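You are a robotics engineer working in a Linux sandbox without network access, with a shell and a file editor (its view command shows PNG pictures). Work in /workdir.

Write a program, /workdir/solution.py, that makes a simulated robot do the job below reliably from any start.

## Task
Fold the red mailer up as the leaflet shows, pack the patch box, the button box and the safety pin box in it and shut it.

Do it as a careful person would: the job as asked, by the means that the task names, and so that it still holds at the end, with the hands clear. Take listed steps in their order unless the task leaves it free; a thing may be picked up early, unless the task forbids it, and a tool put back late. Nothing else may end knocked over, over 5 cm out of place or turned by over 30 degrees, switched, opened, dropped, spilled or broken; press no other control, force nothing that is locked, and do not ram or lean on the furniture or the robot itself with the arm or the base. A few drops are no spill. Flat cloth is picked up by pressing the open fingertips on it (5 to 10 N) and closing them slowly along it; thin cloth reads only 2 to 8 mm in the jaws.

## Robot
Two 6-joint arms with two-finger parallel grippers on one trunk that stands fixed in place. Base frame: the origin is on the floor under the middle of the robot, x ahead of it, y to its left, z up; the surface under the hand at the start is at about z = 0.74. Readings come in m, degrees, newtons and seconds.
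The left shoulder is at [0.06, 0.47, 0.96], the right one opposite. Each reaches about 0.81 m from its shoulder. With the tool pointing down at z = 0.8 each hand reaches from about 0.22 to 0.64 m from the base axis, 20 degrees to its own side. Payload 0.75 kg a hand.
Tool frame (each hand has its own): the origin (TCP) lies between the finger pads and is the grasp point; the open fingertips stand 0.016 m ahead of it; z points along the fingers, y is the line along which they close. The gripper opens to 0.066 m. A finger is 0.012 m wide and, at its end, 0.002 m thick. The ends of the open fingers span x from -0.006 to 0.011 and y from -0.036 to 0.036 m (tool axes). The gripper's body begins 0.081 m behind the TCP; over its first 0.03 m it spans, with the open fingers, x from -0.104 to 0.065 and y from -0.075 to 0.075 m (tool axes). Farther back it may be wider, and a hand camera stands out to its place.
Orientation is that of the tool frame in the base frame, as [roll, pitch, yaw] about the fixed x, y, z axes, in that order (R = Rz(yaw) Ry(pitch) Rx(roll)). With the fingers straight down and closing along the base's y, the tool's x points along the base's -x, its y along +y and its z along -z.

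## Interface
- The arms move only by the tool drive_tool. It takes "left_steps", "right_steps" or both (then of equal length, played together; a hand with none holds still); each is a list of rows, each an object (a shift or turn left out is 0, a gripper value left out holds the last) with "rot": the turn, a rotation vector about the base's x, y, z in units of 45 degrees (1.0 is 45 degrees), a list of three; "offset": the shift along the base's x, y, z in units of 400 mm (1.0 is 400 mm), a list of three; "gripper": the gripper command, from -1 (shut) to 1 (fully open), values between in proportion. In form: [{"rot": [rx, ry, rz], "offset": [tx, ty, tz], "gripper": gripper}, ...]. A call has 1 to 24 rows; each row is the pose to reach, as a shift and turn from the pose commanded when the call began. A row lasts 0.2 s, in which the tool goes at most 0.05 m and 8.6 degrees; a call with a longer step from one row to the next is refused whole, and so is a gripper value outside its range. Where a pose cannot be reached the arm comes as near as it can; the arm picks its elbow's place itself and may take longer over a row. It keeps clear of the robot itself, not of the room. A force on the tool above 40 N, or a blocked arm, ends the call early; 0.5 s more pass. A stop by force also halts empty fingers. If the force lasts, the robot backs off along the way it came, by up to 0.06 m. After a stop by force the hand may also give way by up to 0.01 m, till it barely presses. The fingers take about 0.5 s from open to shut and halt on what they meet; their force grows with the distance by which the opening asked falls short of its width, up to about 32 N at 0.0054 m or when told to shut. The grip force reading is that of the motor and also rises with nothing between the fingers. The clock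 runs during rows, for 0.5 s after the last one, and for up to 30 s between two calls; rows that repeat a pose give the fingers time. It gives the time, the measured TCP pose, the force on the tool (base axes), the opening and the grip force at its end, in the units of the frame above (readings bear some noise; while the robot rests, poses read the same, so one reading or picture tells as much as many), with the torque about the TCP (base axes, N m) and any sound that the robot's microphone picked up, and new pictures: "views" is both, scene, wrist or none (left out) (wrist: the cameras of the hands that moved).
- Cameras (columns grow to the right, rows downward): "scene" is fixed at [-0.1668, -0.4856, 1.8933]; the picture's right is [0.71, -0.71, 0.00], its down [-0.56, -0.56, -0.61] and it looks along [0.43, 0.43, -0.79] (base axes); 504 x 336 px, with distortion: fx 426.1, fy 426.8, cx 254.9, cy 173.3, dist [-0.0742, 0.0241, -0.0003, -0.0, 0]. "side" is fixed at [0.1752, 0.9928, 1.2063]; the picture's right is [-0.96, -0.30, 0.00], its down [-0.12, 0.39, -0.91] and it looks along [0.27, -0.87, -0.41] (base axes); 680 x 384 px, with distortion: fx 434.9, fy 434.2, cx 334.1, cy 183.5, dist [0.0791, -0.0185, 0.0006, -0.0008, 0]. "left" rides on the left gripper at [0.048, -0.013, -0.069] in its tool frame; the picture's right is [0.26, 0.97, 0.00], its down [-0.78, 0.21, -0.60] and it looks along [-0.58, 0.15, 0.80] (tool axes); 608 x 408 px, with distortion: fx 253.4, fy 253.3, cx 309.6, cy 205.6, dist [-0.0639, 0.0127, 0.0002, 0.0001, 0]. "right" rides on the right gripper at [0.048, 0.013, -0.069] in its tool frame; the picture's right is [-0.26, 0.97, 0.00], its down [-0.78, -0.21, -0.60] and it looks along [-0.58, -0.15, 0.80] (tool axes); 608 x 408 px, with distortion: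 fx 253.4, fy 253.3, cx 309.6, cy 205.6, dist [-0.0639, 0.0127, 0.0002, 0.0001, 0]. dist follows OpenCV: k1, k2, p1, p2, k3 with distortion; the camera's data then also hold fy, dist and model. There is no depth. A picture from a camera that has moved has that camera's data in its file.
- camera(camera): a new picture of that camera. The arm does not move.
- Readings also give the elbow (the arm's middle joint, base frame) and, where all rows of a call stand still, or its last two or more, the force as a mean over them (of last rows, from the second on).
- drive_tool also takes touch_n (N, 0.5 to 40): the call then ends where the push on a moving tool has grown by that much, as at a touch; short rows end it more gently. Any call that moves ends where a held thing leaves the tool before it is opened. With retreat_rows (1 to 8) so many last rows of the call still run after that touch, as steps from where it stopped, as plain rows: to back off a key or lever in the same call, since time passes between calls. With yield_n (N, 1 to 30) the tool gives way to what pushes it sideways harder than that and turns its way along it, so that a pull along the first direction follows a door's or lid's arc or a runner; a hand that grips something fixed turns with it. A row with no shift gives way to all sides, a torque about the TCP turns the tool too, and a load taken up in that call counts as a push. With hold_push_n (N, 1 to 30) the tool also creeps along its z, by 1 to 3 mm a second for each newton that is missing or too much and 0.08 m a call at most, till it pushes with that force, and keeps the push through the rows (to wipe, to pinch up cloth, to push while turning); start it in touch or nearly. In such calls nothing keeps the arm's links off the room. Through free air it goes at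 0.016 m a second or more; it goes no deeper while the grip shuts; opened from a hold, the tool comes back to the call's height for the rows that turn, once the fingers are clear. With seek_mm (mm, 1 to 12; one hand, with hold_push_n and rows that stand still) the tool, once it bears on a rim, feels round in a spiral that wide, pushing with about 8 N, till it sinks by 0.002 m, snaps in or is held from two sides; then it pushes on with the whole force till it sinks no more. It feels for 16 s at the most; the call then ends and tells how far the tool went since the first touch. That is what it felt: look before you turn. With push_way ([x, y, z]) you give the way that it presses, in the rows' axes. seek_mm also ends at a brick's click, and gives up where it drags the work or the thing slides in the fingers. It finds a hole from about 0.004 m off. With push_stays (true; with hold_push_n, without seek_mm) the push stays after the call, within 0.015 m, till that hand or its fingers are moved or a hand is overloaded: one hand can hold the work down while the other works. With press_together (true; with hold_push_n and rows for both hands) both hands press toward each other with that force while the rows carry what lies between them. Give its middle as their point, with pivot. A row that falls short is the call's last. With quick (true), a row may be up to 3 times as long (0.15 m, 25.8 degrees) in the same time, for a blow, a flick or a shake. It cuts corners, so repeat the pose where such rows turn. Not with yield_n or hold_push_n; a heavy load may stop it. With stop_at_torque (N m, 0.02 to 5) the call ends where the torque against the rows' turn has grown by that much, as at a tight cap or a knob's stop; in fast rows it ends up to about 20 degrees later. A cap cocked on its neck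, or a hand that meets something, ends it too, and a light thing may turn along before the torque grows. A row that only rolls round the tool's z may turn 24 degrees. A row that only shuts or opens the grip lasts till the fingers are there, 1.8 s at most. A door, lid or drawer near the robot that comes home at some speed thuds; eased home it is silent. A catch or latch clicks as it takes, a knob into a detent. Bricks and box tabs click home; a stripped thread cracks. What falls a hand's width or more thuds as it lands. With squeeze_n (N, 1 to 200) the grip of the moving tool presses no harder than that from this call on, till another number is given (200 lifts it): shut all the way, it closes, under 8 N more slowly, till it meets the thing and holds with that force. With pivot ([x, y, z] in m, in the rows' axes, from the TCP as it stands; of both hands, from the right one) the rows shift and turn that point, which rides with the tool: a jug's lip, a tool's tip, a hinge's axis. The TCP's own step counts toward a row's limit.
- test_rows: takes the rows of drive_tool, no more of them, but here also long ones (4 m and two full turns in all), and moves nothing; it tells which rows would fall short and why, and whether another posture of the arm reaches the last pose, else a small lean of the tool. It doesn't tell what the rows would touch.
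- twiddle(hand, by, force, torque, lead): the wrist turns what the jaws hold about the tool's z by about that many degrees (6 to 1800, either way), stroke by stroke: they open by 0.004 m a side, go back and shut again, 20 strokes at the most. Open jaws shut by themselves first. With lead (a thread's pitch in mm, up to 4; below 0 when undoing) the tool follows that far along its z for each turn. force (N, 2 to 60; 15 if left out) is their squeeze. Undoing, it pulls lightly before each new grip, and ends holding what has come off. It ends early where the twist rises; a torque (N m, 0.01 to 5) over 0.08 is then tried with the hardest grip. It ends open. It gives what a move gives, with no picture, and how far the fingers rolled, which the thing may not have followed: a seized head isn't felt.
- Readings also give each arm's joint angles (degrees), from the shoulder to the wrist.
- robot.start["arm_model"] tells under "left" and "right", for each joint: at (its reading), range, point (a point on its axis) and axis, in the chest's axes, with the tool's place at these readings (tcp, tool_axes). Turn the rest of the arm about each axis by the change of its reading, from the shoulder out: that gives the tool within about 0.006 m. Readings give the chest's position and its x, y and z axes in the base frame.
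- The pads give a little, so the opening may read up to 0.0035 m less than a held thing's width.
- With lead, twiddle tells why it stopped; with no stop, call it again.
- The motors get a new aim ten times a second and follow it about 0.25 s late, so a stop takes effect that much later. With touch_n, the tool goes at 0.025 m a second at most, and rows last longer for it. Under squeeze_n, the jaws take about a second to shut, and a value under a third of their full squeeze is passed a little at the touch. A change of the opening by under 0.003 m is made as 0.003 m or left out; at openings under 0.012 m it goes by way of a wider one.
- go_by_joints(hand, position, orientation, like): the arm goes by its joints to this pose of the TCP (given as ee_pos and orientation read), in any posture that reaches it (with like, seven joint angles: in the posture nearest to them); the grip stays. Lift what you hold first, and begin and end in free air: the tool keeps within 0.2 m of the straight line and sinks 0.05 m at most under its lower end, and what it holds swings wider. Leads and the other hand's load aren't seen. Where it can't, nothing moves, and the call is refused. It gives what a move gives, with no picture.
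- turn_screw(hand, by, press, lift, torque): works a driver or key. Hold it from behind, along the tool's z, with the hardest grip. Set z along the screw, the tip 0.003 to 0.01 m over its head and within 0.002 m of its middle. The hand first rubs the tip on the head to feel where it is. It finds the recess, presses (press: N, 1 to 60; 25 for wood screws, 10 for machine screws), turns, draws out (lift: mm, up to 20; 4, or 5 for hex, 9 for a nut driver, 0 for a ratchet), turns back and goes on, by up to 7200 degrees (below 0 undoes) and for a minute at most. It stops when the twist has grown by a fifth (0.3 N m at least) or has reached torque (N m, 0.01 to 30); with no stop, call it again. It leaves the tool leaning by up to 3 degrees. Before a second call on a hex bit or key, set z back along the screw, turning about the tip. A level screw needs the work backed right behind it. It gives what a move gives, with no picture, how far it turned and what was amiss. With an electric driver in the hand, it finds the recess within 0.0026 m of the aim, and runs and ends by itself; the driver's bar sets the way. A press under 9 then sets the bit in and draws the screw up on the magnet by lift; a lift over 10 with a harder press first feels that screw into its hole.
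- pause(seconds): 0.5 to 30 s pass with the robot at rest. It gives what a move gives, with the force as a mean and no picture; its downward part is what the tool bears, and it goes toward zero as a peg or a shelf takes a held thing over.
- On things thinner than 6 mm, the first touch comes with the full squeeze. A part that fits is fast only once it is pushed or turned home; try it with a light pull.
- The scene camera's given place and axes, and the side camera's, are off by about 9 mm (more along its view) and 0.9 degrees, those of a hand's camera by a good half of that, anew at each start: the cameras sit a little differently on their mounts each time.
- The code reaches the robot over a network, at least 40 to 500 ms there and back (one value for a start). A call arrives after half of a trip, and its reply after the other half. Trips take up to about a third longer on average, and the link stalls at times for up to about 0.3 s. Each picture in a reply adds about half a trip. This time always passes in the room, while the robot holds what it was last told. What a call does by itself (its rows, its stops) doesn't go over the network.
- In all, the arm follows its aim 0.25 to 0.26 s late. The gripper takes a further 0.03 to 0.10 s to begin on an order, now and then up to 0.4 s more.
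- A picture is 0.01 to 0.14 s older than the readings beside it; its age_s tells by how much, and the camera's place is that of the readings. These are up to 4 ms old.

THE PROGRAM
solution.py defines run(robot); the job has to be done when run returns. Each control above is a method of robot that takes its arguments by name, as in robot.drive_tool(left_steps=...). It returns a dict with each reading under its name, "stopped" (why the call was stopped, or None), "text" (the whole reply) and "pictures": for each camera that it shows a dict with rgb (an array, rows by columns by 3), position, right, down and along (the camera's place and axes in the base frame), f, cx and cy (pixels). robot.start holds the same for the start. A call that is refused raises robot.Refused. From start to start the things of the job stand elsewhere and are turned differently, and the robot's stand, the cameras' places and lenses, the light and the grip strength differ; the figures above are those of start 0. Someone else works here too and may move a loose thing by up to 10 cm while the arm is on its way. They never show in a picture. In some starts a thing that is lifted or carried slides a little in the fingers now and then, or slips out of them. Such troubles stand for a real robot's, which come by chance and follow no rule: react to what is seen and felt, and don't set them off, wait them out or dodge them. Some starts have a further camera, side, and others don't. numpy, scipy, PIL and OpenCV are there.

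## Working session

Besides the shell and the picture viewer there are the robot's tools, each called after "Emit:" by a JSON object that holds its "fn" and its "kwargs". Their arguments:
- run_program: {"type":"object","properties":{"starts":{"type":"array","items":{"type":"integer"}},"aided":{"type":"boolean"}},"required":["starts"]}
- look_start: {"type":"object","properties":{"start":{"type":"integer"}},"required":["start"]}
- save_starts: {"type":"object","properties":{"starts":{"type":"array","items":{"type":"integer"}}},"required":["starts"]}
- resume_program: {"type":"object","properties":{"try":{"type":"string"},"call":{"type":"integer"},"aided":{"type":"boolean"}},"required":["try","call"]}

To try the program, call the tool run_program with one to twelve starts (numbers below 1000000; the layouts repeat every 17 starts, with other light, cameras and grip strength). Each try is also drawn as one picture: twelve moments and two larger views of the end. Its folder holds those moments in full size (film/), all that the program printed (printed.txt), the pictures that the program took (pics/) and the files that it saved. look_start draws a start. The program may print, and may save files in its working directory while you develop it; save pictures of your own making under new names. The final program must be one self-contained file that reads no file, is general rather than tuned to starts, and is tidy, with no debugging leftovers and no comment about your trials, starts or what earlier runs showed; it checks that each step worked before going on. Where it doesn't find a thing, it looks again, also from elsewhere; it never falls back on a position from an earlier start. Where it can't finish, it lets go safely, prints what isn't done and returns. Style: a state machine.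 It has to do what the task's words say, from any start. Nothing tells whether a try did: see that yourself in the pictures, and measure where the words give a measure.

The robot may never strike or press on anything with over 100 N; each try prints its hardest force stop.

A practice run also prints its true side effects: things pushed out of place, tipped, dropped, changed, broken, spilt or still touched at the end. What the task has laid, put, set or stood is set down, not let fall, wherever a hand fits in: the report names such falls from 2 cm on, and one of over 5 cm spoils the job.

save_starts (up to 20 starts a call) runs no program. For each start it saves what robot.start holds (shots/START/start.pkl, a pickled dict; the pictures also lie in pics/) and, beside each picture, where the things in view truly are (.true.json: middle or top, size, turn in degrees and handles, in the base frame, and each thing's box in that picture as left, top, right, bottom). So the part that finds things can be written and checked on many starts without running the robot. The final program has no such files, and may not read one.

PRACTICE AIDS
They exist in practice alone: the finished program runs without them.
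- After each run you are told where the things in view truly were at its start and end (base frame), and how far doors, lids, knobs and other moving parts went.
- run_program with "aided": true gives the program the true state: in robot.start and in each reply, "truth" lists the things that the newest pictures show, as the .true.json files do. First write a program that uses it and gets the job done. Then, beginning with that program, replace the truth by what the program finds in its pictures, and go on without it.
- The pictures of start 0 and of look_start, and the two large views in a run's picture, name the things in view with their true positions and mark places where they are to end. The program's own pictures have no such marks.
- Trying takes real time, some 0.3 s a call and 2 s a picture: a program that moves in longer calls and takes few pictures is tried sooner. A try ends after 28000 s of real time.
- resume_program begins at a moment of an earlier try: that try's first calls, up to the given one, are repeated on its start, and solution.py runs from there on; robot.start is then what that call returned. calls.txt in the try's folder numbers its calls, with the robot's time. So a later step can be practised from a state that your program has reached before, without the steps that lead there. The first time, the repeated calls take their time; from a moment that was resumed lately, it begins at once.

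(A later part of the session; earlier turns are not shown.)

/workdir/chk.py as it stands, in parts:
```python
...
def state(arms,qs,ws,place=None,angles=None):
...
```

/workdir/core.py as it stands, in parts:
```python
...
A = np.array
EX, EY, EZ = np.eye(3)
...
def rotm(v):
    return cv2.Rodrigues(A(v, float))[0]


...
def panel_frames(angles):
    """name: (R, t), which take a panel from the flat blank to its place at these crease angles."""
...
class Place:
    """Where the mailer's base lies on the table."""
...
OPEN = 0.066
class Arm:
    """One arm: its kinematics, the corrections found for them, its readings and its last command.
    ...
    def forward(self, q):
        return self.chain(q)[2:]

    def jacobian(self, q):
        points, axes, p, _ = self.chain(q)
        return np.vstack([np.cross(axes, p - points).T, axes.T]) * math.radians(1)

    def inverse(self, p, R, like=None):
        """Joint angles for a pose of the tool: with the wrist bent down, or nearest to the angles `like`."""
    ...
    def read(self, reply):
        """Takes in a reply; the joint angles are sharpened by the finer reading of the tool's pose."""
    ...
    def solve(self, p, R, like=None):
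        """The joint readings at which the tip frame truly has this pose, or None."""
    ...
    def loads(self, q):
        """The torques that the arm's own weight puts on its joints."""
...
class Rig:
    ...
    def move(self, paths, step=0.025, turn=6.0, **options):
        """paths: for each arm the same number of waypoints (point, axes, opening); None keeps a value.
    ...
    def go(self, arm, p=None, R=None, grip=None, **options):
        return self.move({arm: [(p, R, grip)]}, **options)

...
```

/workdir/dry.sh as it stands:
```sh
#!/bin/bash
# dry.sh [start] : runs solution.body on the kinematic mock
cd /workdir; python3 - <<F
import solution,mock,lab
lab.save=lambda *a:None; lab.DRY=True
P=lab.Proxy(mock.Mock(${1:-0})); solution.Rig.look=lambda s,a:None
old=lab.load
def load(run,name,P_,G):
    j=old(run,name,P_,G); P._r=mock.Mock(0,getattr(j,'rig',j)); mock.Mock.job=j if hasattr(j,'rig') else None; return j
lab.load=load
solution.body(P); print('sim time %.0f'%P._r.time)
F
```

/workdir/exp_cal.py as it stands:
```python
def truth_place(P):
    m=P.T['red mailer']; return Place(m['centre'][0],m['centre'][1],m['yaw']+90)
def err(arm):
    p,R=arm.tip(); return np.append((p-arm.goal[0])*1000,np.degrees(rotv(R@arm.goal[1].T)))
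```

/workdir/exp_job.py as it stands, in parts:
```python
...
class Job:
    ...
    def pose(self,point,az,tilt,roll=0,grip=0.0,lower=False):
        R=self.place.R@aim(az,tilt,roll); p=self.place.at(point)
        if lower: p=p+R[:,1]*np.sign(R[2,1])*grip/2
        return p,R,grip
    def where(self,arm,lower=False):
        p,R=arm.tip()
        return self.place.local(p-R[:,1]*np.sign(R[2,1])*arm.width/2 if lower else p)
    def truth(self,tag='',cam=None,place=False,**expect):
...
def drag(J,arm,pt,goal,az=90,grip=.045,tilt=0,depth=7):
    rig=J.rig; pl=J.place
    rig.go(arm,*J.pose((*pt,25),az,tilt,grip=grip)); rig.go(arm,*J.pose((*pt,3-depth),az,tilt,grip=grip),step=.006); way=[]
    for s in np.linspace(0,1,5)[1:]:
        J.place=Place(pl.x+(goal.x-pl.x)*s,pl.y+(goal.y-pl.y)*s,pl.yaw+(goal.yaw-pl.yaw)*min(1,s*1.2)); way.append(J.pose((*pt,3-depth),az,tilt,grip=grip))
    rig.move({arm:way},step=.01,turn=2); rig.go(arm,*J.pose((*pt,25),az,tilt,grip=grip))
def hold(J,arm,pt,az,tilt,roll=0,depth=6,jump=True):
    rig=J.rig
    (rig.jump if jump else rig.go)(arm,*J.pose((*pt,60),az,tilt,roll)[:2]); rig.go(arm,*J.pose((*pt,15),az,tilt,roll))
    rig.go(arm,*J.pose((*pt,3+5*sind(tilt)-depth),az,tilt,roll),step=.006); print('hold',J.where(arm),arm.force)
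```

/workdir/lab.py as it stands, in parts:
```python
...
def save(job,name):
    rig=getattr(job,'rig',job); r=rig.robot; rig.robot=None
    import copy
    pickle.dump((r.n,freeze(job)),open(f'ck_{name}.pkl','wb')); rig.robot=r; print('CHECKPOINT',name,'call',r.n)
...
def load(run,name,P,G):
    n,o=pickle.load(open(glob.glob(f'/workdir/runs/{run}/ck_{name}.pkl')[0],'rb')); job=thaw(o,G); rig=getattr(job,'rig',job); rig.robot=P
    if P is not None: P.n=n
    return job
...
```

```bash
cd /workdir && sed -n '/^import sys/,$p' solution.py | sed -n '/^def hold/,$p'; cat mock.py chk.py sheet.py; ls runs; cat runs/016*/out.txt | tail -30
```

```text
def hold(J,arm,pt,az,tilt,roll=0,depth=6,jump=True):
    rig=J.rig
    (rig.jump if jump else rig.go)(arm,*J.pose((*pt,60),az,tilt,roll)[:2]); rig.go(arm,*J.pose((*pt,15),az,tilt,roll))
    rig.go(arm,*J.pose((*pt,3+5*sind(tilt)-depth),az,tilt,roll),step=.006); print('hold',J.where(arm),arm.force)
def body(P):
    J=lab.load('015_start0','p',P,globals()); rig=J.rig; L,R=rig.arms
    drag(J,L,(95,122),Place(.415,.14,35)); J.truth('dragged','left',place=True)
    rig.go(L,*J.pose((150,120,120),-90,25,0,grip=OPEN)); J.truth('','left',place=True); print(J.place.x,J.place.y,J.place.yaw)
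    hold(J,R,(-30,-70),20,38)
    lab.save(J,'A')
    def at(Y,Z): return J.pose((200,Y,Z),-90,tilt,roll,OPEN,True)
    roll=-90; tilt=30
    rig.go(L,*at(160,40)); J.truth('','left')
    def show(tag): print('    ',tag,J.where(L,True),L.force,[P.T.get(n,{}).get('now') for n in ('left lid wing','lid','back wall')])
    for tilt,dz in ((15,-4),(22,-4),(30,-4),(30,0),(38,-4),(22,0)):
        print('--',tilt,dz)
        rig.go(L,*at(158,12)); rig.go(L,*at(157,dz),step=.005); show('down')
        for k in range(2):
            rig.go(L,*at(137,dz),step=.004); show('push')
            if J.where(L,True)[1]<146: break
            if k==0:
                rig.go(L,*at(137,7),step=.003); show('up')
                rig.move({L:[at(156,7),at(157,dz),at(157,dz)]},step=.005); show('again')
        rig.go(L,*at(139,12),step=.003); show('lift')
        rig.move({L:[at(165,15),at(165,25),at(138,25),at(138,8)]}); rig.go(L,*at(138,0),step=.005); rig.go(L,*at(138,12)); J.truth('flat')
"kinematic stand-in for offline path checks (no physics, no pictures); prints tight spots per call"
import pickle, numpy as np, core, lib0, chk, cv2
from scipy.spatial.transform import Rotation as Ro
class Mock:
    class Refused(Exception): pass
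    job=None; quiet=False; shots=[]
    def __init__(s,start=0,rig=None):
        s.start=pickle.load(open(f'/workdir/shots/{start}/start.pkl','rb')); s.start['truth']=list(lib0.truth(start).values())
        s.a={h:core.Arm(h,s.start) for h in ('left','right')}; s.state={k:v for k,v in s.start.items() if k not in('arm_model',)}; s.g={'left':1,'right':1}; s.time=0; s.said=None
        if rig:
            for a in rig.arms: s.a[a.side].command=a.command; s.a[a.side].q=a.q.copy(); s.g[a.side]=a.grip/.033-1
            s.update()
    def update(s):
        for h,a in s.a.items():
            p,R=a.forward(a.q); s.state.update({h+'_ee_pos':p.tolist(),h+'_orientation':Ro.from_matrix(R).as_euler('xyz',degrees=True).tolist(),h+'_joint angles':np.insert(a.q,2,0).tolist(),h+'_width':(s.g[h]+1)*.033})
    def now(s): return [a.q.copy() for a in s.a.values()],[(g+1)*.033 for g in s.g.values()]
    def check(s,trace,tag):
        j=Mock.job
        if j is None or Mock.quiet: return
        worst={}
        for qs,ws in trace[::-1][::3]:
            for k,v in chk.state(j.rig.arms,qs,ws,j.place,j.angles).items(): worst[k]=min(v,worst.get(k,1e9))
        out=[f'{k}={v:.0f}' for k,v in worst.items() if (v<(1.5 if '.f' in k else 8) if ':' in k else v<(25 if k=='hands' else 12))]
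        for i,h in enumerate('LR'):
            Q=np.array([t[0][i] for t in trace])
            if np.ptp(Q,axis=0).max()>.5:
                if Q[:,1].max()>64: out.append(f'{h}.q2={Q[:,1].max():.0f}')
                if abs(Q[:,4]).min()<15: out.append(f'{h}.q6={abs(Q[:,4]).min():.0f}')
                if abs(Q[:,5]).max()>160: out.append(f'{h}.q7={abs(Q[:,5]).max():.0f}')
                if abs(Q[:,3]).max()>120: out.append(f'{h}.q5={abs(Q[:,3]).max():.0f}')
        if out and out!=s.said: print('      ~',tag,' '.join(out))
        s.said=out
    def snap(s):
        j=Mock.job; Mock.shots.append(chk.draw(j.rig.arms,*s.now(),j.place,j.angles)); S=Mock.shots+[Mock.shots[0]*0]*(len(Mock.shots)%1); cv2.imwrite('/workdir/v/a.png',np.vstack(S))
    def drive_tool(s,**kw):
        c0={h:a.command for h,a in s.a.items()}; trace=[s.now()]; n=len(kw.get('left_steps') or kw.get('right_steps')); s.time+=n*.2+.8
        for i in range(n):
            for h,a in s.a.items():
                if not kw.get(h+'_steps'): continue
                p0,R0=c0[h]; row=kw[h+'_steps'][i]
                a.command=(p0+np.array(row['offset'])*.4,core.rotm(np.array(row['rot'])*np.pi/4)@R0); q=a.inverse(*a.command,a.q); s.g[h]=row['gripper']
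                if q is None or np.any(q<a.limits[:,0]) or np.any(q>a.limits[:,1]): print('MOCK: out of reach',h,q); continue
                if abs(q-a.q).max()>25: print('MOCK: jump',h,a.q,q)
                G=a.loads(q); q=q+core.SAG_PER_LOAD*G; pl=core.PLAY+core.PLAY_PER_LOAD*abs(G); a.q=np.clip(a.q,q-pl,q+pl)
            trace.append(s.now())
        s.check(trace,'drive'); s.update(); return dict(s.state)
    def go_by_joints(s,hand,position,orientation,like=None):
        a=s.a[hand]; a.command=(np.array(position),Ro.from_euler('xyz',orientation,degrees=True).as_matrix()); q=a.inverse(*a.command,np.delete(np.array(like),2)); q0=a.q; trace=[]; s.time+=3
        G=a.loads(q); q=q+core.SAG_PER_LOAD*G; pl=core.PLAY+core.PLAY_PER_LOAD*abs(G); q=np.clip(q0,q-pl,q+pl)
        for t in np.linspace(0,1,31): a.q=q0+(q-q0)*t; trace.append(s.now())
        s.check(trace,'jump'); s.update(); return dict(s.state)
    def camera(s,camera): return dict(s.state)
    def pause(s,seconds): return dict(s.state)
"offline clearance checks"
import numpy as np, cv2, core
from core import *
from scipy.spatial import cKDTree
def boxpts(x0,x1,y0,y1,d0,d1,n=6.):
    g=[np.linspace(a,b,max(2,int(abs(b-a)/n)+1)) for a,b in ((x0,x1),(y0,y1),(-d1,-d0))]
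    P=np.stack(np.meshgrid(*g,indexing='ij'),-1); m=np.zeros(P.shape[:3],bool); m[[0,-1]]=m[:,[0,-1]]=m[:,:,[0,-1]]=True; return P[m]
def hand(w,side):
    w*=1000; parts={}
    for s,nm in ((1,'f+'),(-1,'f-')):
        parts[nm]=np.vstack([boxpts(-4.9-.357*d,4.9+.205*d,s*(w/2+.097*d),s*(w/2+2.3+.415*d),d,d,4.) for d in np.arange(0,98,3.)])
    parts['rail']=boxpts(-32,32,-55,55,97,135); parts['motor']=boxpts(-30,30,-30,30,135,235)
    parts['d405']=boxpts(-104,-30,-22,22,97,150); c=-13 if side=='left' else 13; parts['cam']=boxpts(32,65,c-15,c+15,85,115)
    return {k:v/1000 for k,v in parts.items()}
def cloud(arm,q,w):
    p,R=arm.tip(q); parts={k:v@R.T+p for k,v in hand(w,arm.side).items()}
    pts=arm.chain(q)[0]; e,wr=pts[2],pts[3]; d=unit(wr-e); u=unit(np.cross(d,EZ)); v=np.cross(d,u)
    parts['arm']=A([e+(wr-e)*t+.035*(u*np.cos(a)+v*np.sin(a)) for t in np.linspace(0,1,25) for a in np.arange(12)*np.pi/6]); return parts
def panel_dist(P,place,angles):
    F=panel_frames(angles); Q=(P-place.t)@place.R; out={}
    for k,(R,t) in F.items():
        U=(Q-t)@R; poly=PANELS[k][3]
        if k=='front': poly=A([(-132,-95),(-59,-95),(-59,95),(-132,95)])/1000
        n=np.roll(poly,-1,0)-poly; n=np.column_stack([n[:,1],-n[:,0]]); n/=np.linalg.norm(n,axis=1,keepdims=True)+1e-12
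        e=(U[:,:2]@n.T-np.sum(n*poly,1)).max(1); out[k]=np.hypot(np.maximum(e,0),np.maximum(abs(U[:,2]-.0015)-.0015,0)).min()*1000
    return out
def state(arms,qs,ws,place=None,angles=None):
    C=[cloud(a,q,w) for a,q,w in zip(arms,qs,ws)]; out={}
    for a,c in zip(arms,C):
        h=a.side[0].upper()
        for k,P in c.items():
            if k[0]!='f': out[f'{h}.{k}-table']=(P[:,2].min()-TABLE)*1000
            out[f'{h}.{k}-stand']=np.hypot(np.maximum(P[:,0]-.19,0),np.maximum(P[:,2]-.833,0)).min()*1000
            lf=A([np.maximum(.60+np.maximum(P[:,2]-.74,0)*.45-P[:,0],0),np.maximum(P[:,1]-.16,0),np.maximum(P[:,2]-1.03,0)]); out[f'{h}.{k}-leaflet']=np.linalg.norm(lf,axis=0).min()*1000
            if place is not None and (P[:,2].min()<1.02):
                for n,d in panel_dist(P,place,angles).items(): out[f'{h}.{k}:{n}']=d
    out['hands']=cKDTree(np.vstack(list(C[0].values()))).query(np.vstack(list(C[1].values())))[0].min()*1000
    return out
def draw(arms,qs,ws,place,angles,size=420):
    "three views in the mailer frame"
    C=[(np.vstack(list(cloud(a,q,w).values()))-place.t)@place.R for a,q,w in zip(arms,qs,ws)]; ims=[]
    for M in (A([[0,-1,0],[-1,0,0]]),A([[0,-1,0],[0,0,-1]]),A([[1,0,0],[0,0,-1]])):
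        im=np.full((size,size,3),255,'uint8'); c=A([.5,.5 if M[1,0] else .85])*size; px=lambda P:np.round(P@M.T*size/.6+c).astype('int32')
        for P,col in zip(C,((200,120,0),(0,150,0))):
            for u in px(P): cv2.circle(im,tuple(map(int,u)),0,col,-1)
        for k,(R,t) in panel_frames(angles).items():
            poly=PANELS[k][3]; cv2.polylines(im,[px(np.column_stack([poly,np.full(len(poly),.0015)])@R.T+t)],True,(0,0,220),1)
        ims.append(im)
    return np.hstack(ims)
import sys,glob,cv2,numpy as np
# sheet.py run cam cols scale [x0 y0 x1 y1] [first last]
a=sys.argv; d=sorted(glob.glob(f'/workdir/runs/{int(a[1]):03d}_*'))[0]
fs=sorted(sum([glob.glob(f'{d}/pics/*_{c}.png') for c in a[2].split(',')],[]),key=lambda f:int(f.split('/')[-1].split('_')[0])); cols=int(a[3]); sc=float(a[4])
rest=list(map(int,a[5:])); crop=None
if len(rest)>=4: crop=rest[:4]; rest=rest[4:]
if rest: fs=[f for f in fs if rest[0]<=int(f.split('/')[-1].split('_')[0])<=rest[1]]
else: fs=[f for f in fs if not f.split('/')[-1].startswith('000')]
ims=[]
for f in fs:
    im=cv2.imread(f)
    if crop: im=im[crop[1]:crop[3],crop[0]:crop[2]]
    im=cv2.resize(im,None,fx=sc,fy=sc,interpolation=cv2.INTER_CUBIC if sc>1 else cv2.INTER_AREA); im=(255*(im/255.)**0.65).astype('uint8')
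    cv2.putText(im,f.split('/')[-1][:-4],(4,16),0,0.55,(0,255,255),1); ims.append(im)
H=max(i.shape[0] for i in ims); W=max(i.shape[1] for i in ims)
ims=[np.pad(i,((0,H-i.shape[0]),(0,W-i.shape[1]),(0,0))) for i in ims]
while len(ims)%cols: ims.append(np.zeros_like(ims[0]))
cv2.imwrite('/workdir/v/a.png',np.vstack([np.hstack(ims[i:i+cols]) for i in range(0,len(ims),cols)])); print(len(fs))
002_start0
003_start0
004_start0
005_start0
005_start12
006_start0
007_start0
008_start3
009_start0
010_start0
011_start0
012_start0
013_start0
014_start0
015_start0
016_start0
(0, 0) 9 (0, -60, 0) [-6.7  2.8 26.4] [-1.6  9.2 18.2] [ 6.4  3.6  8.9 -0.1 -0.6  0.2]
[112]    -> at [6. 1. 2.] yaw +1 tilt 0 
(0, 0) 9 (0, 60, 0) [-9.2  6.4 23.2] [ 1.2 -5.   8. ] [ 4.9 -7.1  9.2 -1.1 -1.1  0.5]
[116]    -> at [ -0. -10.   2.] yaw -2 tilt 0 
(0, 0) 5 (0, -60, 0) [-5.2  3.5 12. ] [-1.8  5.5  8.7] [ 5.1  2.4  4.9  0.  -0.7 -0.3]
[120]    -> at [7. 7. 2.] yaw +2 tilt 0 
(0, 0) 9 (0, 60, 0) [-7.3  5.7 25.1] [ 3.  -3.8  3.8] [ 5.1 -5.6  8.6 -0.9 -1.4 -0.4]
[124]    -> at [  0. -16.   2.] yaw -2 tilt 0 
(0, 0) 9 (0, -60, 10) [-9.1  5.3 22.1] [-2.5  9.4 19.8] [ 7.2  2.9  8.9 -0.1 -0.8 -0.4]
[128]    -> at [5. 3. 2.] yaw -5 tilt 0 
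   [130] left hand out of reach, approached as far as the arm can: row 2 (row 2: the arm would meet the robot's body; short by 0.003 m and 0.0 degrees)
   [131] stopped: stopped in row 7 (left hand): the force on the tool passed its limit at 41 N (the readings are from after the stop); the commanded pose is n
(-95, 122) 7 (0, 0, 10) [-0.1 -0.3  1.5] [-0.3 -1.6  3.7] [0. 0. 0. 0. 0. 0.]
[132]    -> at [-20. -14.   2.] yaw -9 tilt 0 
(-95, 122) 7 (0, -40, 10) [-5.5  6.4 22.6] [-2.3  9.7 20.7] [ 4.9  0.3  6.9 -0.4 -0.8 -1.1]
[136]    -> at [-1. -1.  2.] yaw -1 tilt 0 
(0, 175) 7 (0, 40, -10) [-7.4  4.3 23.1] [ 2.1 -4.1  5. ] [ 5.6 -4.4  6.8 -0.7 -1.3  0.1]
[140]    -> at [14. -5.  2.] yaw +4 tilt 0 
(0, 0) 9 (40, 0, 0) [-7.1  3.7 14.5] [-7.6  0.4 10.6] [ 1.9 -4.8  8.8 -0.7  0.1 -0.3]
[144]    -> at [-5.  1.  2.] yaw +0 tilt 0 
real time 112 s
```

View /workdir/start0/pics/000_scene.png

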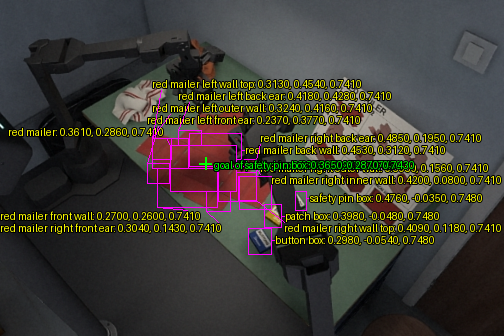

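View /workdir/start0/pics/000_side.png

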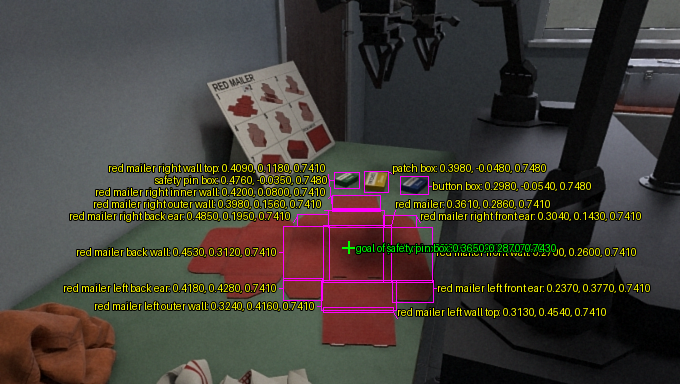

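```bash
cd /workdir && cat >> exp_job.py <<'E'
def on(panel,point,**angles):
    R,t=panel_frames(angles)[panel]; return (R@A(point,float)/1000+t)*1000
E
cat > probe.py <<'E'
"offline pose probing"
import core,chk,lab,numpy as np,pickle
from core import *
exec(open('/workdir/exp_job.py').read())
S=pickle.load(open('/workdir/shots/0/start.pkl','rb')); L,R=Arm('left',S),Arm('right',S)
class _J: pass
J=_J(); J.place=Place(.415,.14,35); J.pose=lambda *a,**k:Job.pose(J,*a,**k)
def probe(arm,pose,angles={},like=None,other=None,tag='',thr=12):
    p,Rm,g=pose; q=arm.solve(p,Rm,like)
    if q is None:
        q=arm.inverse(p-Rm[:,2]*.016,Rm,like); print(tag,'unreachable',q); return None
    o=R if arm is L else L; qo,go=(o.q,OPEN) if other is None else other
    qs,ws=([q,qo],[g,go]) if arm is L else ([qo,q],[go,g])
    st=chk.state([L,R],qs,ws,J.place,angles)
    print(tag,q.round(),' '.join(f'{k}={v:.0f}' for k,v in st.items() if (k[0]==arm.side[0].upper() and v<(thr if '.f' not in k else 2)) or (k=='hands' and v<40))); return q
E
cat > t10.py <<'E'
from probe import *
qh=probe(R,J.pose((-30,-70,3),20,38),tag='hold')
for roll in (-90,90):
  print('roll',roll); like=None
  for th,az,tilt,Y in ((0,-90,45,125),(10,-90,55,95),(25,-90,68,85),(45,-100,72,80),(60,-115,72,75),(75,-130,68,70),(90,-145,60,60),(110,-160,52,50),(130,-170,45,40),(150,-170,42,40),(175,-170,42,40)):
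    lid=min(0,100-th)
    like=probe(L,J.pose(on('back',(118,Y,-3),back=th),az,tilt,roll),dict(back=th,lid=lid,lbe=max(10,50-th)),like,(qh,0),str(th))
E
python3 t10.py
```

```text
hold [55. 54. 72. -1. 17.  1.] R.f+:base=0 R.f-:base=0
roll -90
0 [  6.  33. 131. 115.  36. -69.] 
10 [  7.  37. 129. 123.  46. -76.] L.f+:lbe=2 L.f-:back=0 L.f-:lbe=0
25 [  6.  43. 129. 128.  63. -83.] L.f+:back=0 L.f+:lbe=0 L.f-:back=0 L.f-:lbe=0 L.rail-table=8
45 [  3.  43. 125. 114.  67. -78.] L.f+:back=0 L.f+:lbe=0 L.f-:back=0 L.f-:lbe=0 L.f-:lw=0 L.rail:lw=6 L.d405:lw=7
60 [  2.  43. 116.  95.  69. -68.] L.f+:back=0 L.f+:lbe=1 L.f-:back=0 L.f-:lid=2 L.f-:lbe=0 L.f-:lw=0 L.rail:lw=0
75 [  4.  44. 106.  78.  72. -58.] L.f+:back=0 L.f-:back=0 L.f-:lid=1 L.f-:lw=1 L.rail:lw=0 L.cam:lw=2
90 [  9.  44.  95.  62.  74. -48.] L.f+:back=0 L.f-:back=0
110 [ 15.  45.  86.  49.  78. -44.] L.f+:back=1 L.f-:back=1
130 [ 21.  46.  81.  41.  78. -42.] 
150 [ 23.  45.  85.  41.  73. -42.] 
175 [ 24.  48.  86.  42.  70. -44.] L.f+:back=2
roll 90
0 [  7.  33. 132. 118.  36. 109.] 
10 [  8.  37. 130. 125.  47. 103.] L.f+:back=0 L.f+:lbe=0 L.f-:lbe=2
25 [  7.  43. 130. 129.  63.  96.] L.f+:back=0 L.f+:lbe=0 L.f-:back=0 L.f-:lbe=0 L.rail-table=8
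45 [  4.  42. 126. 115.  67. 101.] L.f+:back=0 L.f+:lid=2 L.f+:lbe=0 L.f+:lw=0 L.f-:back=0 L.f-:lbe=0 L.rail:lw=6
60 [  2.  43. 118.  95.  69. 111.] L.f+:back=0 L.f+:lid=1 L.f+:lbe=0 L.f+:lw=0 L.f-:back=0 L.f-:lbe=0 L.rail:lw=0
75 [  4.  43. 108.  78.  71. 121.] L.f+:back=0 L.f+:lid=0 L.f+:lw=0 L.f-:back=0 L.rail:lw=0
90 [  9.  43.  98.  62.  74. 130.] L.f+:back=0 L.f-:back=0
110 [ 15.  44.  89.  49.  77. 135.] L.f+:back=1 L.f-:back=1
130 [ 21.  45.  84.  41.  78. 137.] 
150 [ 23.  44.  87.  41.  72. 137.] 
175 [ 24.  47.  88.  42.  69. 135.] L.f-:back=2
```

```bash
cd /workdir && cat exp_cal.py exp_job.py - <<'E' | ./mk.sh
def body(P):
    J=lab.load('015_start0','p',P,globals()); rig=J.rig; L,R=rig.arms
    drag(J,L,(95,122),Place(.415,.14,35)); J.truth('dragged','left',place=True)
    rig.go(L,*J.pose((60,160,150),-90,15,-90,grip=.02)); J.truth('','left',place=True); print(J.place.x,J.place.y,J.place.yaw)
    hold(J,R,(-10,-70),20,38)
    lab.save(J,'A')
    g=.02
    def at(Y,Z,a=0,tilt=42): return J.pose(on('lbe',(88,Y,Z),lbe=a),-90,tilt,-90,g,True)
    rig.go(L,*at(160,30)); J.truth('','left')
    def show(tag): J.truth('%s %s %s'%(tag,J.where(L,True),L.force))
    rig.move({L:[at(158,10),at(157,0)]},step=.005); show('down')
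    rig.go(L,*at(136,0),step=.004); show('push')
    for a in (10,20,30,40):
        rig.go(L,*at(136,1.5,a),step=.004); show('arc %d'%a)
    rig.go(L,*at(162,1.5,40),step=.006); show('free')
    lab.save(J,'B')
    def at(Y,Z,a=0,tilt=50): return J.pose(on('lbe',(88,Y,Z),lbe=a),-90,tilt,-90,0)
    rig.move({L:[at(165,30),at(163,4),at(140,4)]},step=.008); show('under')
    for a,tilt in ((45,55),(90,55),(120,45),(150,25),(165,10),(178,5)):
        rig.go(L,*at(140,-2,a,tilt),step=.008); show('over %d'%a)
    rig.go(L,L.goal[0]-EZ*.008); show('press')
    rig.move({L:[at(140,-10,a,20) for a in (170,140,110,80,50)]}); show('released')
    J.truth('','left')
E
./dry.sh
```

```text
      ~ drive L.f+:lbe=0 L.f-:lbe=0
dragged

0.415 0.14 35.0
      ~ drive R.f+:base=0 R.f-:base=0
hold [-10.1 -70.   -0. ] [-0.6  0.6 -0.5]
MOCK: jump left [ 16.4   3.4 132.7  36.5  28.8  21.8] [ 13.2   7.6 136.3  61.5  24.   -5.9]
MOCK: jump left [ 13.4   7.7 136.1  61.2  24.2  -5.7] [ 10.1  13.3 138.7  89.8  26.  -37.5]

down [ 88. 157.  -0.] [ 0.  -0.3 -0.6]
      ~ drive L.f+:lbe=0 R.f+:base=0 R.f-:base=0
push [ 88. 136.  -0.] [ 0.  -0.3 -0.6]
      ~ drive L.f+:lbe=1 R.f+:base=0 R.f-:base=0
arc 10 [ 88.  135.4   8.7] [ 0.  -0.3 -0.6]
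      ~ drive R.f+:base=0 R.f-:base=0
arc 20 [ 87.9 133.6  15.5] [ 0.  -0.3 -0.6]
arc 30 [ 87.9 130.6  22. ] [ 0.  -0.3 -0.6]
arc 40 [ 87.9 126.5  27.8] [ 0.  -0.3 -0.6]
free [ 88.  146.3  44.7] [ 0.  -0.3 -0.6]
      ~ drive L.f+:lbe=0 L.f-:lbe=1 R.f+:base=0 R.f-:base=0 L.q5=125
under [ 88. 140.   4.] [ 0.  -0.3 -0.6]
over 45 [ 88.  129.3  30.9] [ 0.  -0.3 -0.6]
      ~ drive R.f+:base=0 R.f-:base=0 L.q5=125
over 90 [87.9 98.6 46.4] [ 0.  -0.3 -0.6]
over 120 [87.9 75.6 42.2] [ 0.  -0.3 -0.6]
      ~ drive R.f+:base=0 R.f-:base=0
over 150 [88.  57.8 27. ] [ 0.  -0.3 -0.6]
over 165 [88.  52.5 16.5] [ 0.  -0.3 -0.6]
over 178 [88.  50.2  6.5] [ 0.  -0.3 -0.6]
      ~ drive L.f+:back=0 L.f-:back=0 R.f+:base=0 R.f-:base=0
press [88.  50.2 -1.5] [ 0.  -0.3 -0.6]
released [ 88.  132.7  28.6] [ 0.  -0.3 -0.6]

sim time 58
```

Emit:
{"fn": "resume_program", "kwargs": {"try": "015_start0", "call": 108, "aided": true}}

```text
start 0: the program ran to its end; ended at 221 s after 29 calls; force stops 1, the hardest at 50 N; side effects: none; picture: runs/017_start0/film.png
truly, at the start (base frame, m): red mailer middle [0.361, 0.286, 0.741], turned -74.0 degrees; patch box middle [0.398, -0.048, 0.748], turned -84.0 degrees; red mailer inside top [0.365, 0.287, 0.743], turned -74.0 degrees; button box middle [0.298, -0.054, 0.748], turned -105.0 degrees; safety pin box middle [0.476, -0.035, 0.748], turned -108.0 degrees; red mailer front wall middle [0.27, 0.26, 0.741], turned to 0.0 degrees (shut 90.0, open 0.0); red mailer right front ear middle [0.304, 0.143, 0.741], turned to -0.0 degrees (shut 90.0, open 0.0); red mailer right outer wall middle [0.398, 0.156, 0.741], turned to -0.0 degrees (shut 90.0, open 0.0); red mailer back wall middle [0.453, 0.312, 0.741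], turned to -0.0 degrees (shut 90.0, open 0.0); red mailer right inner wall middle [0.42, 0.08, 0.741], turned to 0.0 degrees (shut 90.0, open 0.0); red mailer right wall top middle [0.409, 0.118, 0.741], turned to 0.0 degrees (shut 90.0, open 0.0); red mailer left front ear middle [0.237, 0.377, 0.741], turned to -0.0 degrees (shut 90.0, open 0.0); red mailer right back ear middle [0.485, 0.195, 0.741], turned to 0.0 degrees (shut 90.0, open 0.0); red mailer left outer wall middle [0.324, 0.416, 0.741], turned to -0.0 degrees (shut 90.0, open 0.0); red mailer left back ear middle [0.418, 0.428, 0.741], turned to 0.0 degrees (shut 90.0, open 0.0); red mailer left wall top middle [0.313, 0.454, 0.741], turned to 0.0 degrees (shut 90.0, open 0.0)
truly, at the end (base frame, m): red mailer middle [0.405, 0.151, 0.742], turned -60.0 degrees; patch box middle [0.508, -0.232, 0.748], turned 180.0 degrees; red mailer inside top [0.408, 0.153, 0.743], turned -60.0 degrees; button box middle [0.51, -0.157, 0.748], turned -180.0 degrees; safety pin box middle [0.509, -0.307, 0.748], turned -180.0 degrees; red mailer left back ear middle [0.427, 0.303, 0.742], turned to 0.0 degrees (shut 90.0, open 0.0); red mailer right outer wall middle [0.472, 0.034, 0.742], turned to 0.0 degrees (shut 90.0, open 0.0); red mailer right front ear middle [0.383, -0.001, 0.742], turned to 0.0 degrees (shut 90.0, open 0.0); red mailer left outer wall middle [0.338, 0.269, 0.742], turned to 0.0 degrees (shut 90.0, open 0.0); red mailer left wall top middle [0.319, 0.303, 0.742], turned to -0.0 degrees (shut 90.0, open 0.0); red mailer right wall top middle [0.491, -0.001, 0.742], turned to 0.0 degrees (shut 90.0, open 0.0); red mailer front wall middle [0.322, 0.104, 0.742], turned to 0.0 degrees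 (shut 90.0, open 0.0); red mailer left lid wing middle [0.513, 0.344, 0.742], turned to 0.0 degrees (shut 90.0, open 0.0); red mailer right back ear middle [0.547, 0.092, 0.742], turned to 0.0 degrees (shut 90.0, open 0.0); red mailer left inner wall middle [0.299, 0.338, 0.742], turned to 0.0 degrees (shut 90.0, open 0.0); red mailer back wall middle [0.488, 0.199, 0.741], turned to -0.0 degrees (shut 90.0, open 0.0)
truly, parts that move: red mailer front wall turns from 90 (shut) to 0 (open) degrees: 0 at the start, 0 to 0 on the way, 0 at the end; red mailer right front ear turns from 90 (shut) to 0 (open) degrees: -0 at the start, -0 to -0 on the way, 0 at the end; red mailer right outer wall turns from 90 (shut) to 0 (open) degrees: -0 at the start, -0 to -0 on the way, 0 at the end; red mailer back wall turns from 90 (shut) to 0 (open) degrees: -0 at the start, -0 to -0 on the way, -0 at the end; red mailer right inner wall turns from 90 (shut) to 0 (open) degrees: 0 at the start, 0 to 0 on the way, 0 at the end; red mailer right wall top turns from 90 (shut) to 0 (open) degrees: 0 at the start, 0 to 0 on the way, 0 at the end; red mailer left front ear turns from 90 (shut) to 0 (open) degrees: -0 at the start, -0 to -0 on the way, 0 at the end; red mailer right back ear turns from 90 (shut) to 0 (open) degrees: 0 at the start, 0 to 0 on the way, 0 at the end
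```

```bash
cd /workdir && cat $(ls -d runs/* | tail -1)/out.txt
```

```text
[113] dragged at [-4. 13.  2.] yaw -5 tilt 0 
[115]  at [0. 0. 2.] yaw +0 tilt 0 
0.40402359206343974 0.14770940200792204 29.96256487381935
hold [ -7.2 -67.4   5.8] [-5.3 -6.5  7.6]
CHECKPOINT A call 118
[120]  at [2. 2. 1.] yaw +0 tilt 0 
[121] down [ 88.1 156.    1. ] [-4.3  3.1  7.2] at [2. 2. 1.] yaw +0 tilt 0 
   [122] stopped: stopped in row 5 (left hand): the force on the tool passed its limit at 50 N (the readings are from after the stop); the commanded pose is n
[122] push [ 89.9 154.3   1.1] [ 0.3 -0.1  0.5] at [2. 2. 1.] yaw +0 tilt 0 
[123] arc 10 [ 89.2 134.7  12.5] [ 0.2  0.4 -2.8] at [2. 2. 1.] yaw +0 tilt 0 
[124] arc 20 [ 90.3 132.   20. ] [ 0.3 -0.7 -3.1] at [2. 2. 1.] yaw +0 tilt 0 
[125] arc 30 [ 90.2 129.9  25.7] [-0.9  0.5 -2.3] at [2. 2. 1.] yaw +0 tilt 0 
[126] arc 40 [ 90.  125.   31.5] [-0.5  0.5 -2.1] at [2. 2. 1.] yaw +0 tilt 0 
[127] free [ 90.1 145.3  47.7] [ 2.6 -0.6 -2.5] at [2. 2. 1.] yaw +0 tilt 0 
CHECKPOINT B call 127
[128] under [ 89.3 138.5   8.7] [-2.1  0.   2.1] at [2. 2. 1.] yaw +0 tilt 0 
[129] over 45 [ 88.9 128.6  34.8] [ 2.3 -0.1 -3.1] at [2. 2. 1.] yaw +0 tilt 0 
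[130] over 90 [90.  96.8 51.5] [-1.5  1.2 -2.8] at [2. 2. 1.] yaw +0 tilt 0 
[131] over 120 [90.  74.  47.3] [-0.9  0.8 -1.5] at [2. 2. 1.] yaw +0 tilt 0 
[132] over 150 [90.3 56.3 32.1] [-2.9  1.1  0.4] at [2. 2. 1.] yaw +0 tilt 0 
[133] over 165 [90.1 50.6 21.5] [-2.4  0.8  0.5] at [2. 2. 1.] yaw +0 tilt 0 
[134] over 178 [90.1 48.1 12.6] [-3.8  1.4  0.6] at [2. 2. 1.] yaw +0 tilt 0 
[135] press [89.  48.   4.5] [-2.   1.3  1.7] at [2. 2. 1.] yaw +0 tilt 0 
[136] released [ 90.2 131.8  31.7] [ 1.4 -0.3  1.4] at [2. 2. 2.] yaw +0 tilt 0 
[137]  at [2. 2. 2.] yaw +0 tilt 0 
real time 64 s
```

```bash
cd /workdir && python3 - <<'E'
import pickle,numpy as np
np.set_printoptions(precision=3,suppress=True,linewidth=170)
log=pickle.load(open('runs/017_start0/log.pkl','rb'))
for e in log:
    if e['n'] in (121,122):
        print(e['n'],e['r']['text'][:1500]); 
        for r in e['kw']['left_steps']: print(np.array(r['offset'])*400,np.array(r['rot'])*45,r['gripper'])
E
cat runs/017_start0/calls.txt | sed -n 119,124p | cut -c1-300; python3 sheet.py 17 left 2 0.9
```

```text
121 time_s: 191.0
left_ee_pos: [0.4058, 0.3299, 0.763]
left_orientation: [-137.1, -0.5, -149.7]
left_contact_force: [-4.3, 3.1, 7.2]
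left_wrist_torque: [0.17, 0.08, 0.01]
left_width: 0.0216
left_grip_force: 0.0
left_joint angles: [4.5, 28.0, 0.0, 135.4, 105.6, 35.8, -65.5]
left_elbow: [0.2528, 0.455, 1.1969]
right_ee_pos: [0.4202, 0.085, 0.7601]
right_orientation: [-176.2, 38.4, -124.1]
right_contact_force: [-1.6, -1.6, 5.7]
right_wrist_torque: [-0.11, 0.06, -0.01]
right_width: 0.0
right_grip_force: 24.9
right_joint angles: [58.7, 56.8, 0.0, 65.0, -15.7, 20.8, 16.9]
right_elbow: [0.207, -0.2278, 1.074]
left joints allow a turn about the tool's z of: [110.0, -240.0]
chest position: [-0.0004, -0.0001, 0.96]
chest axes: [[1.0, 0.0, 0.0002], [0.0, 1.0, 0.0], [-0.0002, 0.0, 1.0]]
[ 5.578 -3.016 -1.253] [-0.05  -0.858 -0.365] -0.3939393939393939
[ 5.865 -3.333 -5.253] [-0.045 -0.877 -0.351] -0.3939393939393939
[ 6.152 -3.65  -9.254] [-0.038 -0.896 -0.337] -0.3939393939393939
[  6.438  -3.966 -13.255] [-0.032 -0.915 -0.323] -0.3939393939393939
[  6.722  -4.281 -17.257] [-0.024 -0.933 -0.309] -0.3939393939393939
[  6.958  -4.543 -20.592] [-0.018 -0.948 -0.298] -0.3939393939393939
[  7.193  -4.804 -23.928] [-0.012 -0.963 -0.286] -0.3939393939393939
[  7.322  -4.948 -25.763] [-0.008 -0.971 -0.28 ] -0.3939393939393939
[  7.393  -5.026 -26.763] [-0.006 -0.975 -0.277] -0.3939393939393939
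[  7.428  -5.066 -27.264] [-0.005 -0.977 -0.275] -0.3939393939393939
122 time_s: 192.6
left_ee_pos: [0.4081, 0.3294, 0.7631]
left_orientation: [-137.0, -0.4, -149.2]
left_contact_force: [0.3, -0.1, 0.5]
left_wrist_torque: [0.12, 0.05, 0.02]
left_width: 0.0216
left_grip_force: 0.0
left_joint angles: [4.7, 28.1, 0.0, 135.2, 106.4, 35.5, -65.5]
left_elbow: [0.2531, 0.454, 1.1969]
right_ee_pos: [0.42, 0.0853, 0.7601]
right_orientation: [-176.3, 38.4, -124.2]
right_contact_force: [-1.6, -3.9, 3.4]
right_wrist_torque: [0.05, -0.08, 0.03]
right_width: 0.0
right_grip_force: 24.8
right_joint angles: [58.7, 56.8, 0.0, 64.9, -15.4, 20.8, 16.6]
right_elbow: [0.207, -0.2278, 1.074]
left joints allow a turn about the tool's z of: [110.0, -240.0]
chest position: [-0.0002, -0.0001, 0.96]
chest axes: [[1.0, -0.0001, 0.0], [0.0001, 1.0, 0.0], [0.0, 0.0, 1.0]]
stops so far: 1, the hardest at 50 N
stopped in row 5 (left hand): the force on the tool passed its limit at 50 N (the readings are from after the stop); the commanded pose is now the measured one
[ 1.777 -1.94  -0.86 ] [0.232 0.348 0.434] -0.3939393939393939
[ 3.527 -5.021 -0.802] [0.222 0.35  0.43 ] -0.3939393939393939
[ 5.275 -8.101 -0.744] [0.212 0.352 0.426] -0.3939393939393939
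[  7.023 -11.181  -0.685] [0.201 0.354 0.423] -0.3939393939393939
[  8.77  -14.262  -0.625] [0.191 0.356 0.419] -0.3939393939393939
[  9.731 -15.956  -0.592] [0.186 0.358 0.416] -0.3939393939393939
[ 10.255 -16.88   -0.574] [0.183 0.359 0.415] -0.3939393939393939
[ 10.517 -17.342  -0.565] [0.181 0.359 0.415] -0.3939393939393939
119 187.9 s drive_tool
120 188.1 s camera
121 191.0 s drive_tool
122 192.6 s drive_tool
123 194.8 s drive_tool
124 196.3 s drive_tool
5
```

View /workdir/v/a.png

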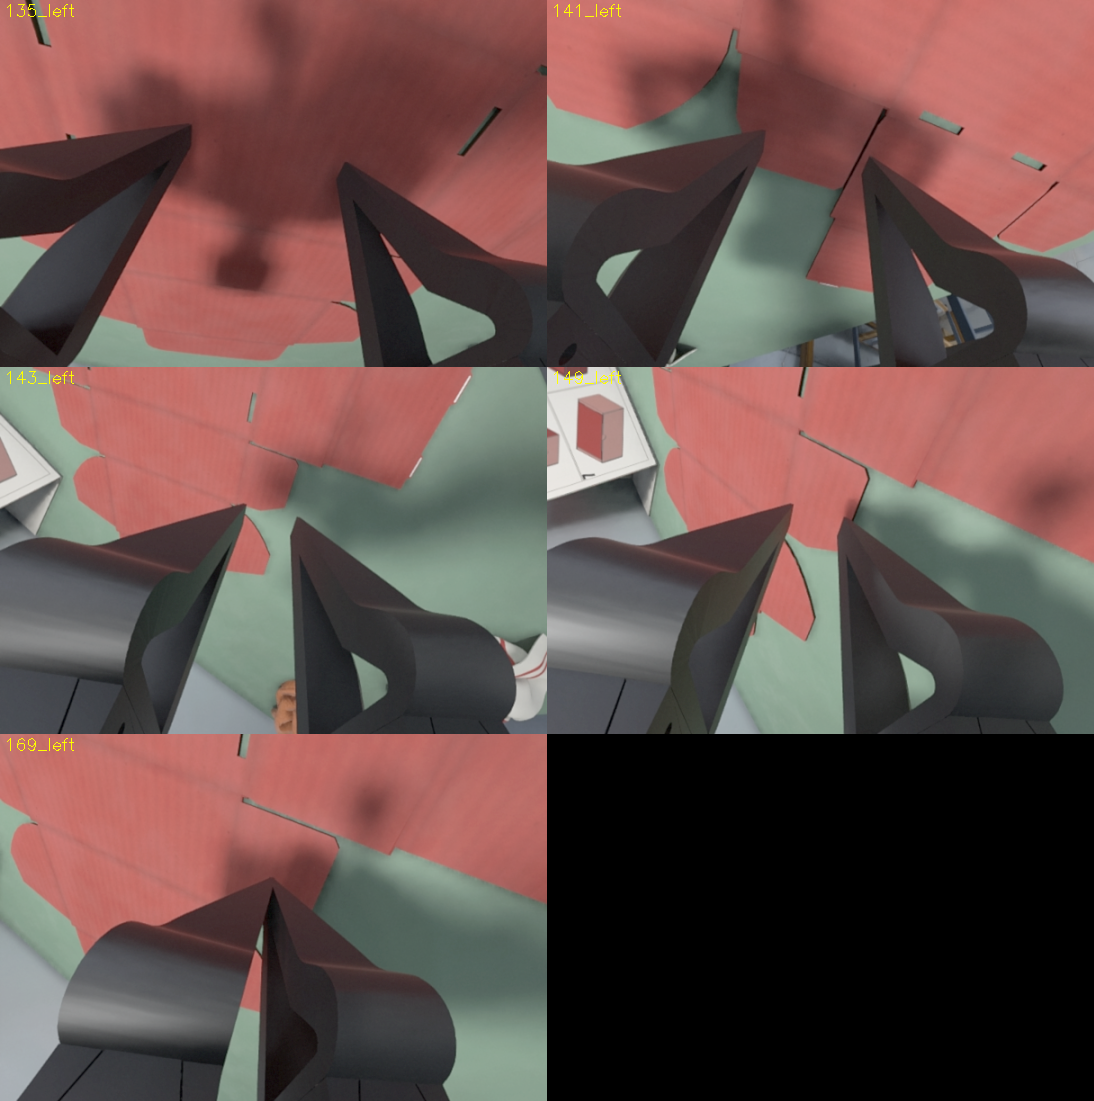

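```bash
cd /workdir && cat > t11.py <<'E'
import pickle,numpy as np,lab,core,glob
from core import *
exec(open('exp_job.py').read())
np.set_printoptions(precision=3,suppress=True,linewidth=170)
D=[]
for run,ck in (('016',('015_start0','p')),('017',('015_start0','p')),*[(r,('007_start0','cal')) for r in ('009','010','011','012','013','014','015')]):
    j=lab.load(*ck,None,globals()); rig=getattr(j,'rig',j); log=pickle.load(open(glob.glob(f'runs/{run}_*/log.pkl')[0],'rb'))
    q0=np.delete(A(log[0]['r']['left_joint angles']),2)
    if abs(q0-rig.left.q).max()>.5: print('skip',run); continue
    known={a:True for a in rig.arms}
    for e in log[1:]:
        r,kw=e['r'],e['kw']
        if 'left_ee_pos' not in r: continue
        for a in rig.arms:
            a.read(r); moved=False
            if e['name']=='drive_tool' and kw.get(a.side+'_steps'):
                row=kw[a.side+'_steps'][-1]; a.command=(a.command[0]+A(row['offset'])*.4,rotm(A(row['rot'])*np.pi/4)@a.command[1]); moved=True
                if r['stopped'] or 'short by' in r['text']: known[a]=False
            if e['name']=='go_by_joints' and kw['hand']==a.side:
                a.command=(A(kw['position']),Rotation.from_euler('xyz',kw['orientation'],degrees=True).as_matrix()); known[a]=True; moved=True
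            if moved and known[a]:
                qc=a.inverse(*a.command,a.q); w=np.append(r[a.side+'_contact_force'],r[a.side+'_wrist_torque'])
                D.append((qc-a.q,-(a.jacobian(a.q)/math.radians(1)).T@w,a.loads(a.q),a.side=='left'))
d,t,G,s=[A(x) for x in zip(*D)]; print(len(d))
for side in (True,False):
  m=s==side
  for j in range(6):
    X=np.column_stack([t[m,j],G[m,j],np.sign(t[m,j]),np.ones(m.sum())]); f=least_squares(lambda c:X@c-d[m,j],np.zeros(4),loss='soft_l1',f_scale=.05)
    print(side,j,'deg/Nm, deg/load, sign, const',f.x,'rms',np.std(f.fun).round(3),'range tau',t[m,j].min().round(2),t[m,j].max().round(2))
import matplotlib
E
python3 t11.py 2>&1 | grep -v matplotlib | head -30
```

```text
skip 010
skip 011
skip 012
skip 013
skip 014
83
True 0 deg/Nm, deg/load, sign, const [ 0.444 -1.269 -0.017 -0.029] rms 0.149 range tau -1.23 2.42
True 1 deg/Nm, deg/load, sign, const [ 0.199 -0.134  0.856 -0.342] rms 0.784 range tau -1.12 7.87
True 2 deg/Nm, deg/load, sign, const [ 0.201 -0.046  0.147 -0.081] rms 0.173 range tau -1.4 2.6
True 3 deg/Nm, deg/load, sign, const [ 0.705 -1.388  0.     0.083] rms 0.164 range tau -0.52 1.13
True 4 deg/Nm, deg/load, sign, const [ 0.472 -1.573 -0.163  0.062] rms 0.32 range tau -3.23 0.78
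True 5 deg/Nm, deg/load, sign, const [  3.505 -10.93    0.031   0.178] rms 0.248 range tau -0.14 0.16
False 0 deg/Nm, deg/load, sign, const [ 0.11  -2.089 -0.043  0.047] rms 0.168 range tau -0.67 1.43
False 1 deg/Nm, deg/load, sign, const [ 0.075 -0.077  0.988 -0.807] rms 0.919 range tau -1.93 3.77
False 2 deg/Nm, deg/load, sign, const [ 0.035  0.025  0.242 -0.462] rms 0.245 range tau -1.77 2.35
False 3 deg/Nm, deg/load, sign, const [-0.59  -0.313  0.087  0.07 ] rms 0.255 range tau -0.22 0.26
False 4 deg/Nm, deg/load, sign, const [ 0.002 -0.114  0.084 -0.048] rms 0.223 range tau -1.39 1.4
False 5 deg/Nm, deg/load, sign, const [ 1.623 -1.207 -0.067 -0.014] rms 0.28 range tau -0.05 0.05
Traceback (most recent call last):
  File "/workdir/t11.py", line 30, in <module>
```

```bash
cd /workdir && cat > t12.py <<'E'
from probe import *
np.set_printoptions(precision=2,suppress=True)
c=A([.44,.2,.2,.7,.42,2])
def comp(arm,q):
    Jc=arm.jacobian(q); p,Rm=arm.forward(q); Jt=Jc[:3]+np.cross(Jc[3:].T,Rm[:,2]*.016).T
    return Jt@np.diag(c)@Jt.T/math.radians(1)*1000
for arm,pose in ((L,J.pose((88,150,1),-90,42,-90,.02,True)),(R,J.pose((-132,-40,1),0,42,90,.02,True)),(R,J.pose((-10,-70,3),20,38)),(L,J.pose((0,0,3),0,0))):
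    q=probe(arm,pose); C=J.place.R.T@comp(arm,q)@J.place.R; print(C,'\nK',np.linalg.inv(C),np.linalg.eigvalsh(C))
E
python3 t12.py
```

```text
 [  9.  28. 137. 118.  33. -70.] L.f+:lbe=0
[[ 1.48  0.1   0.36]
 [ 0.1   0.88 -0.54]
 [ 0.36 -0.54  0.73]] 
K [[ 0.99 -0.76 -1.05]
 [-0.76  2.68  2.37]
 [-1.05  2.37  3.65]] [0.17 1.28 1.65]
 [  69.   44.   95.  -79.   22. -165.] R.f-:front=0
[[ 1.01 -0.73  0.75]
 [-0.73  2.58  0.43]
 [ 0.75  0.43  1.52]] 
K [[ 3.67  1.41 -2.21]
 [ 1.41  0.95 -0.96]
 [-2.21 -0.96  2.02]] [0.17 2.06 2.88]
 [55. 57. 64.  1. 21. -1.] R.f+:base=0 R.f-:base=0
[[ 1.07 -0.9   1.05]
 [-0.9   3.23  0.37]
 [ 1.05  0.37  2.24]] 
K [[ 4.65  1.57 -2.44]
 [ 1.57  0.85 -0.87]
 [-2.44 -0.87  1.73]] [0.15 2.83 3.55]
 [42. 43. 85.  0. 53. 77.] L.f+:base=0 L.f-:base=0
[[ 2.12  0.24  0.15]
 [ 0.24  1.11 -0.68]
 [ 0.15 -0.68  1.02]] 
K [[ 0.52 -0.27 -0.26]
 [-0.27  1.67  1.15]
 [-0.26  1.15  1.79]] [0.34 1.74 2.17]
```

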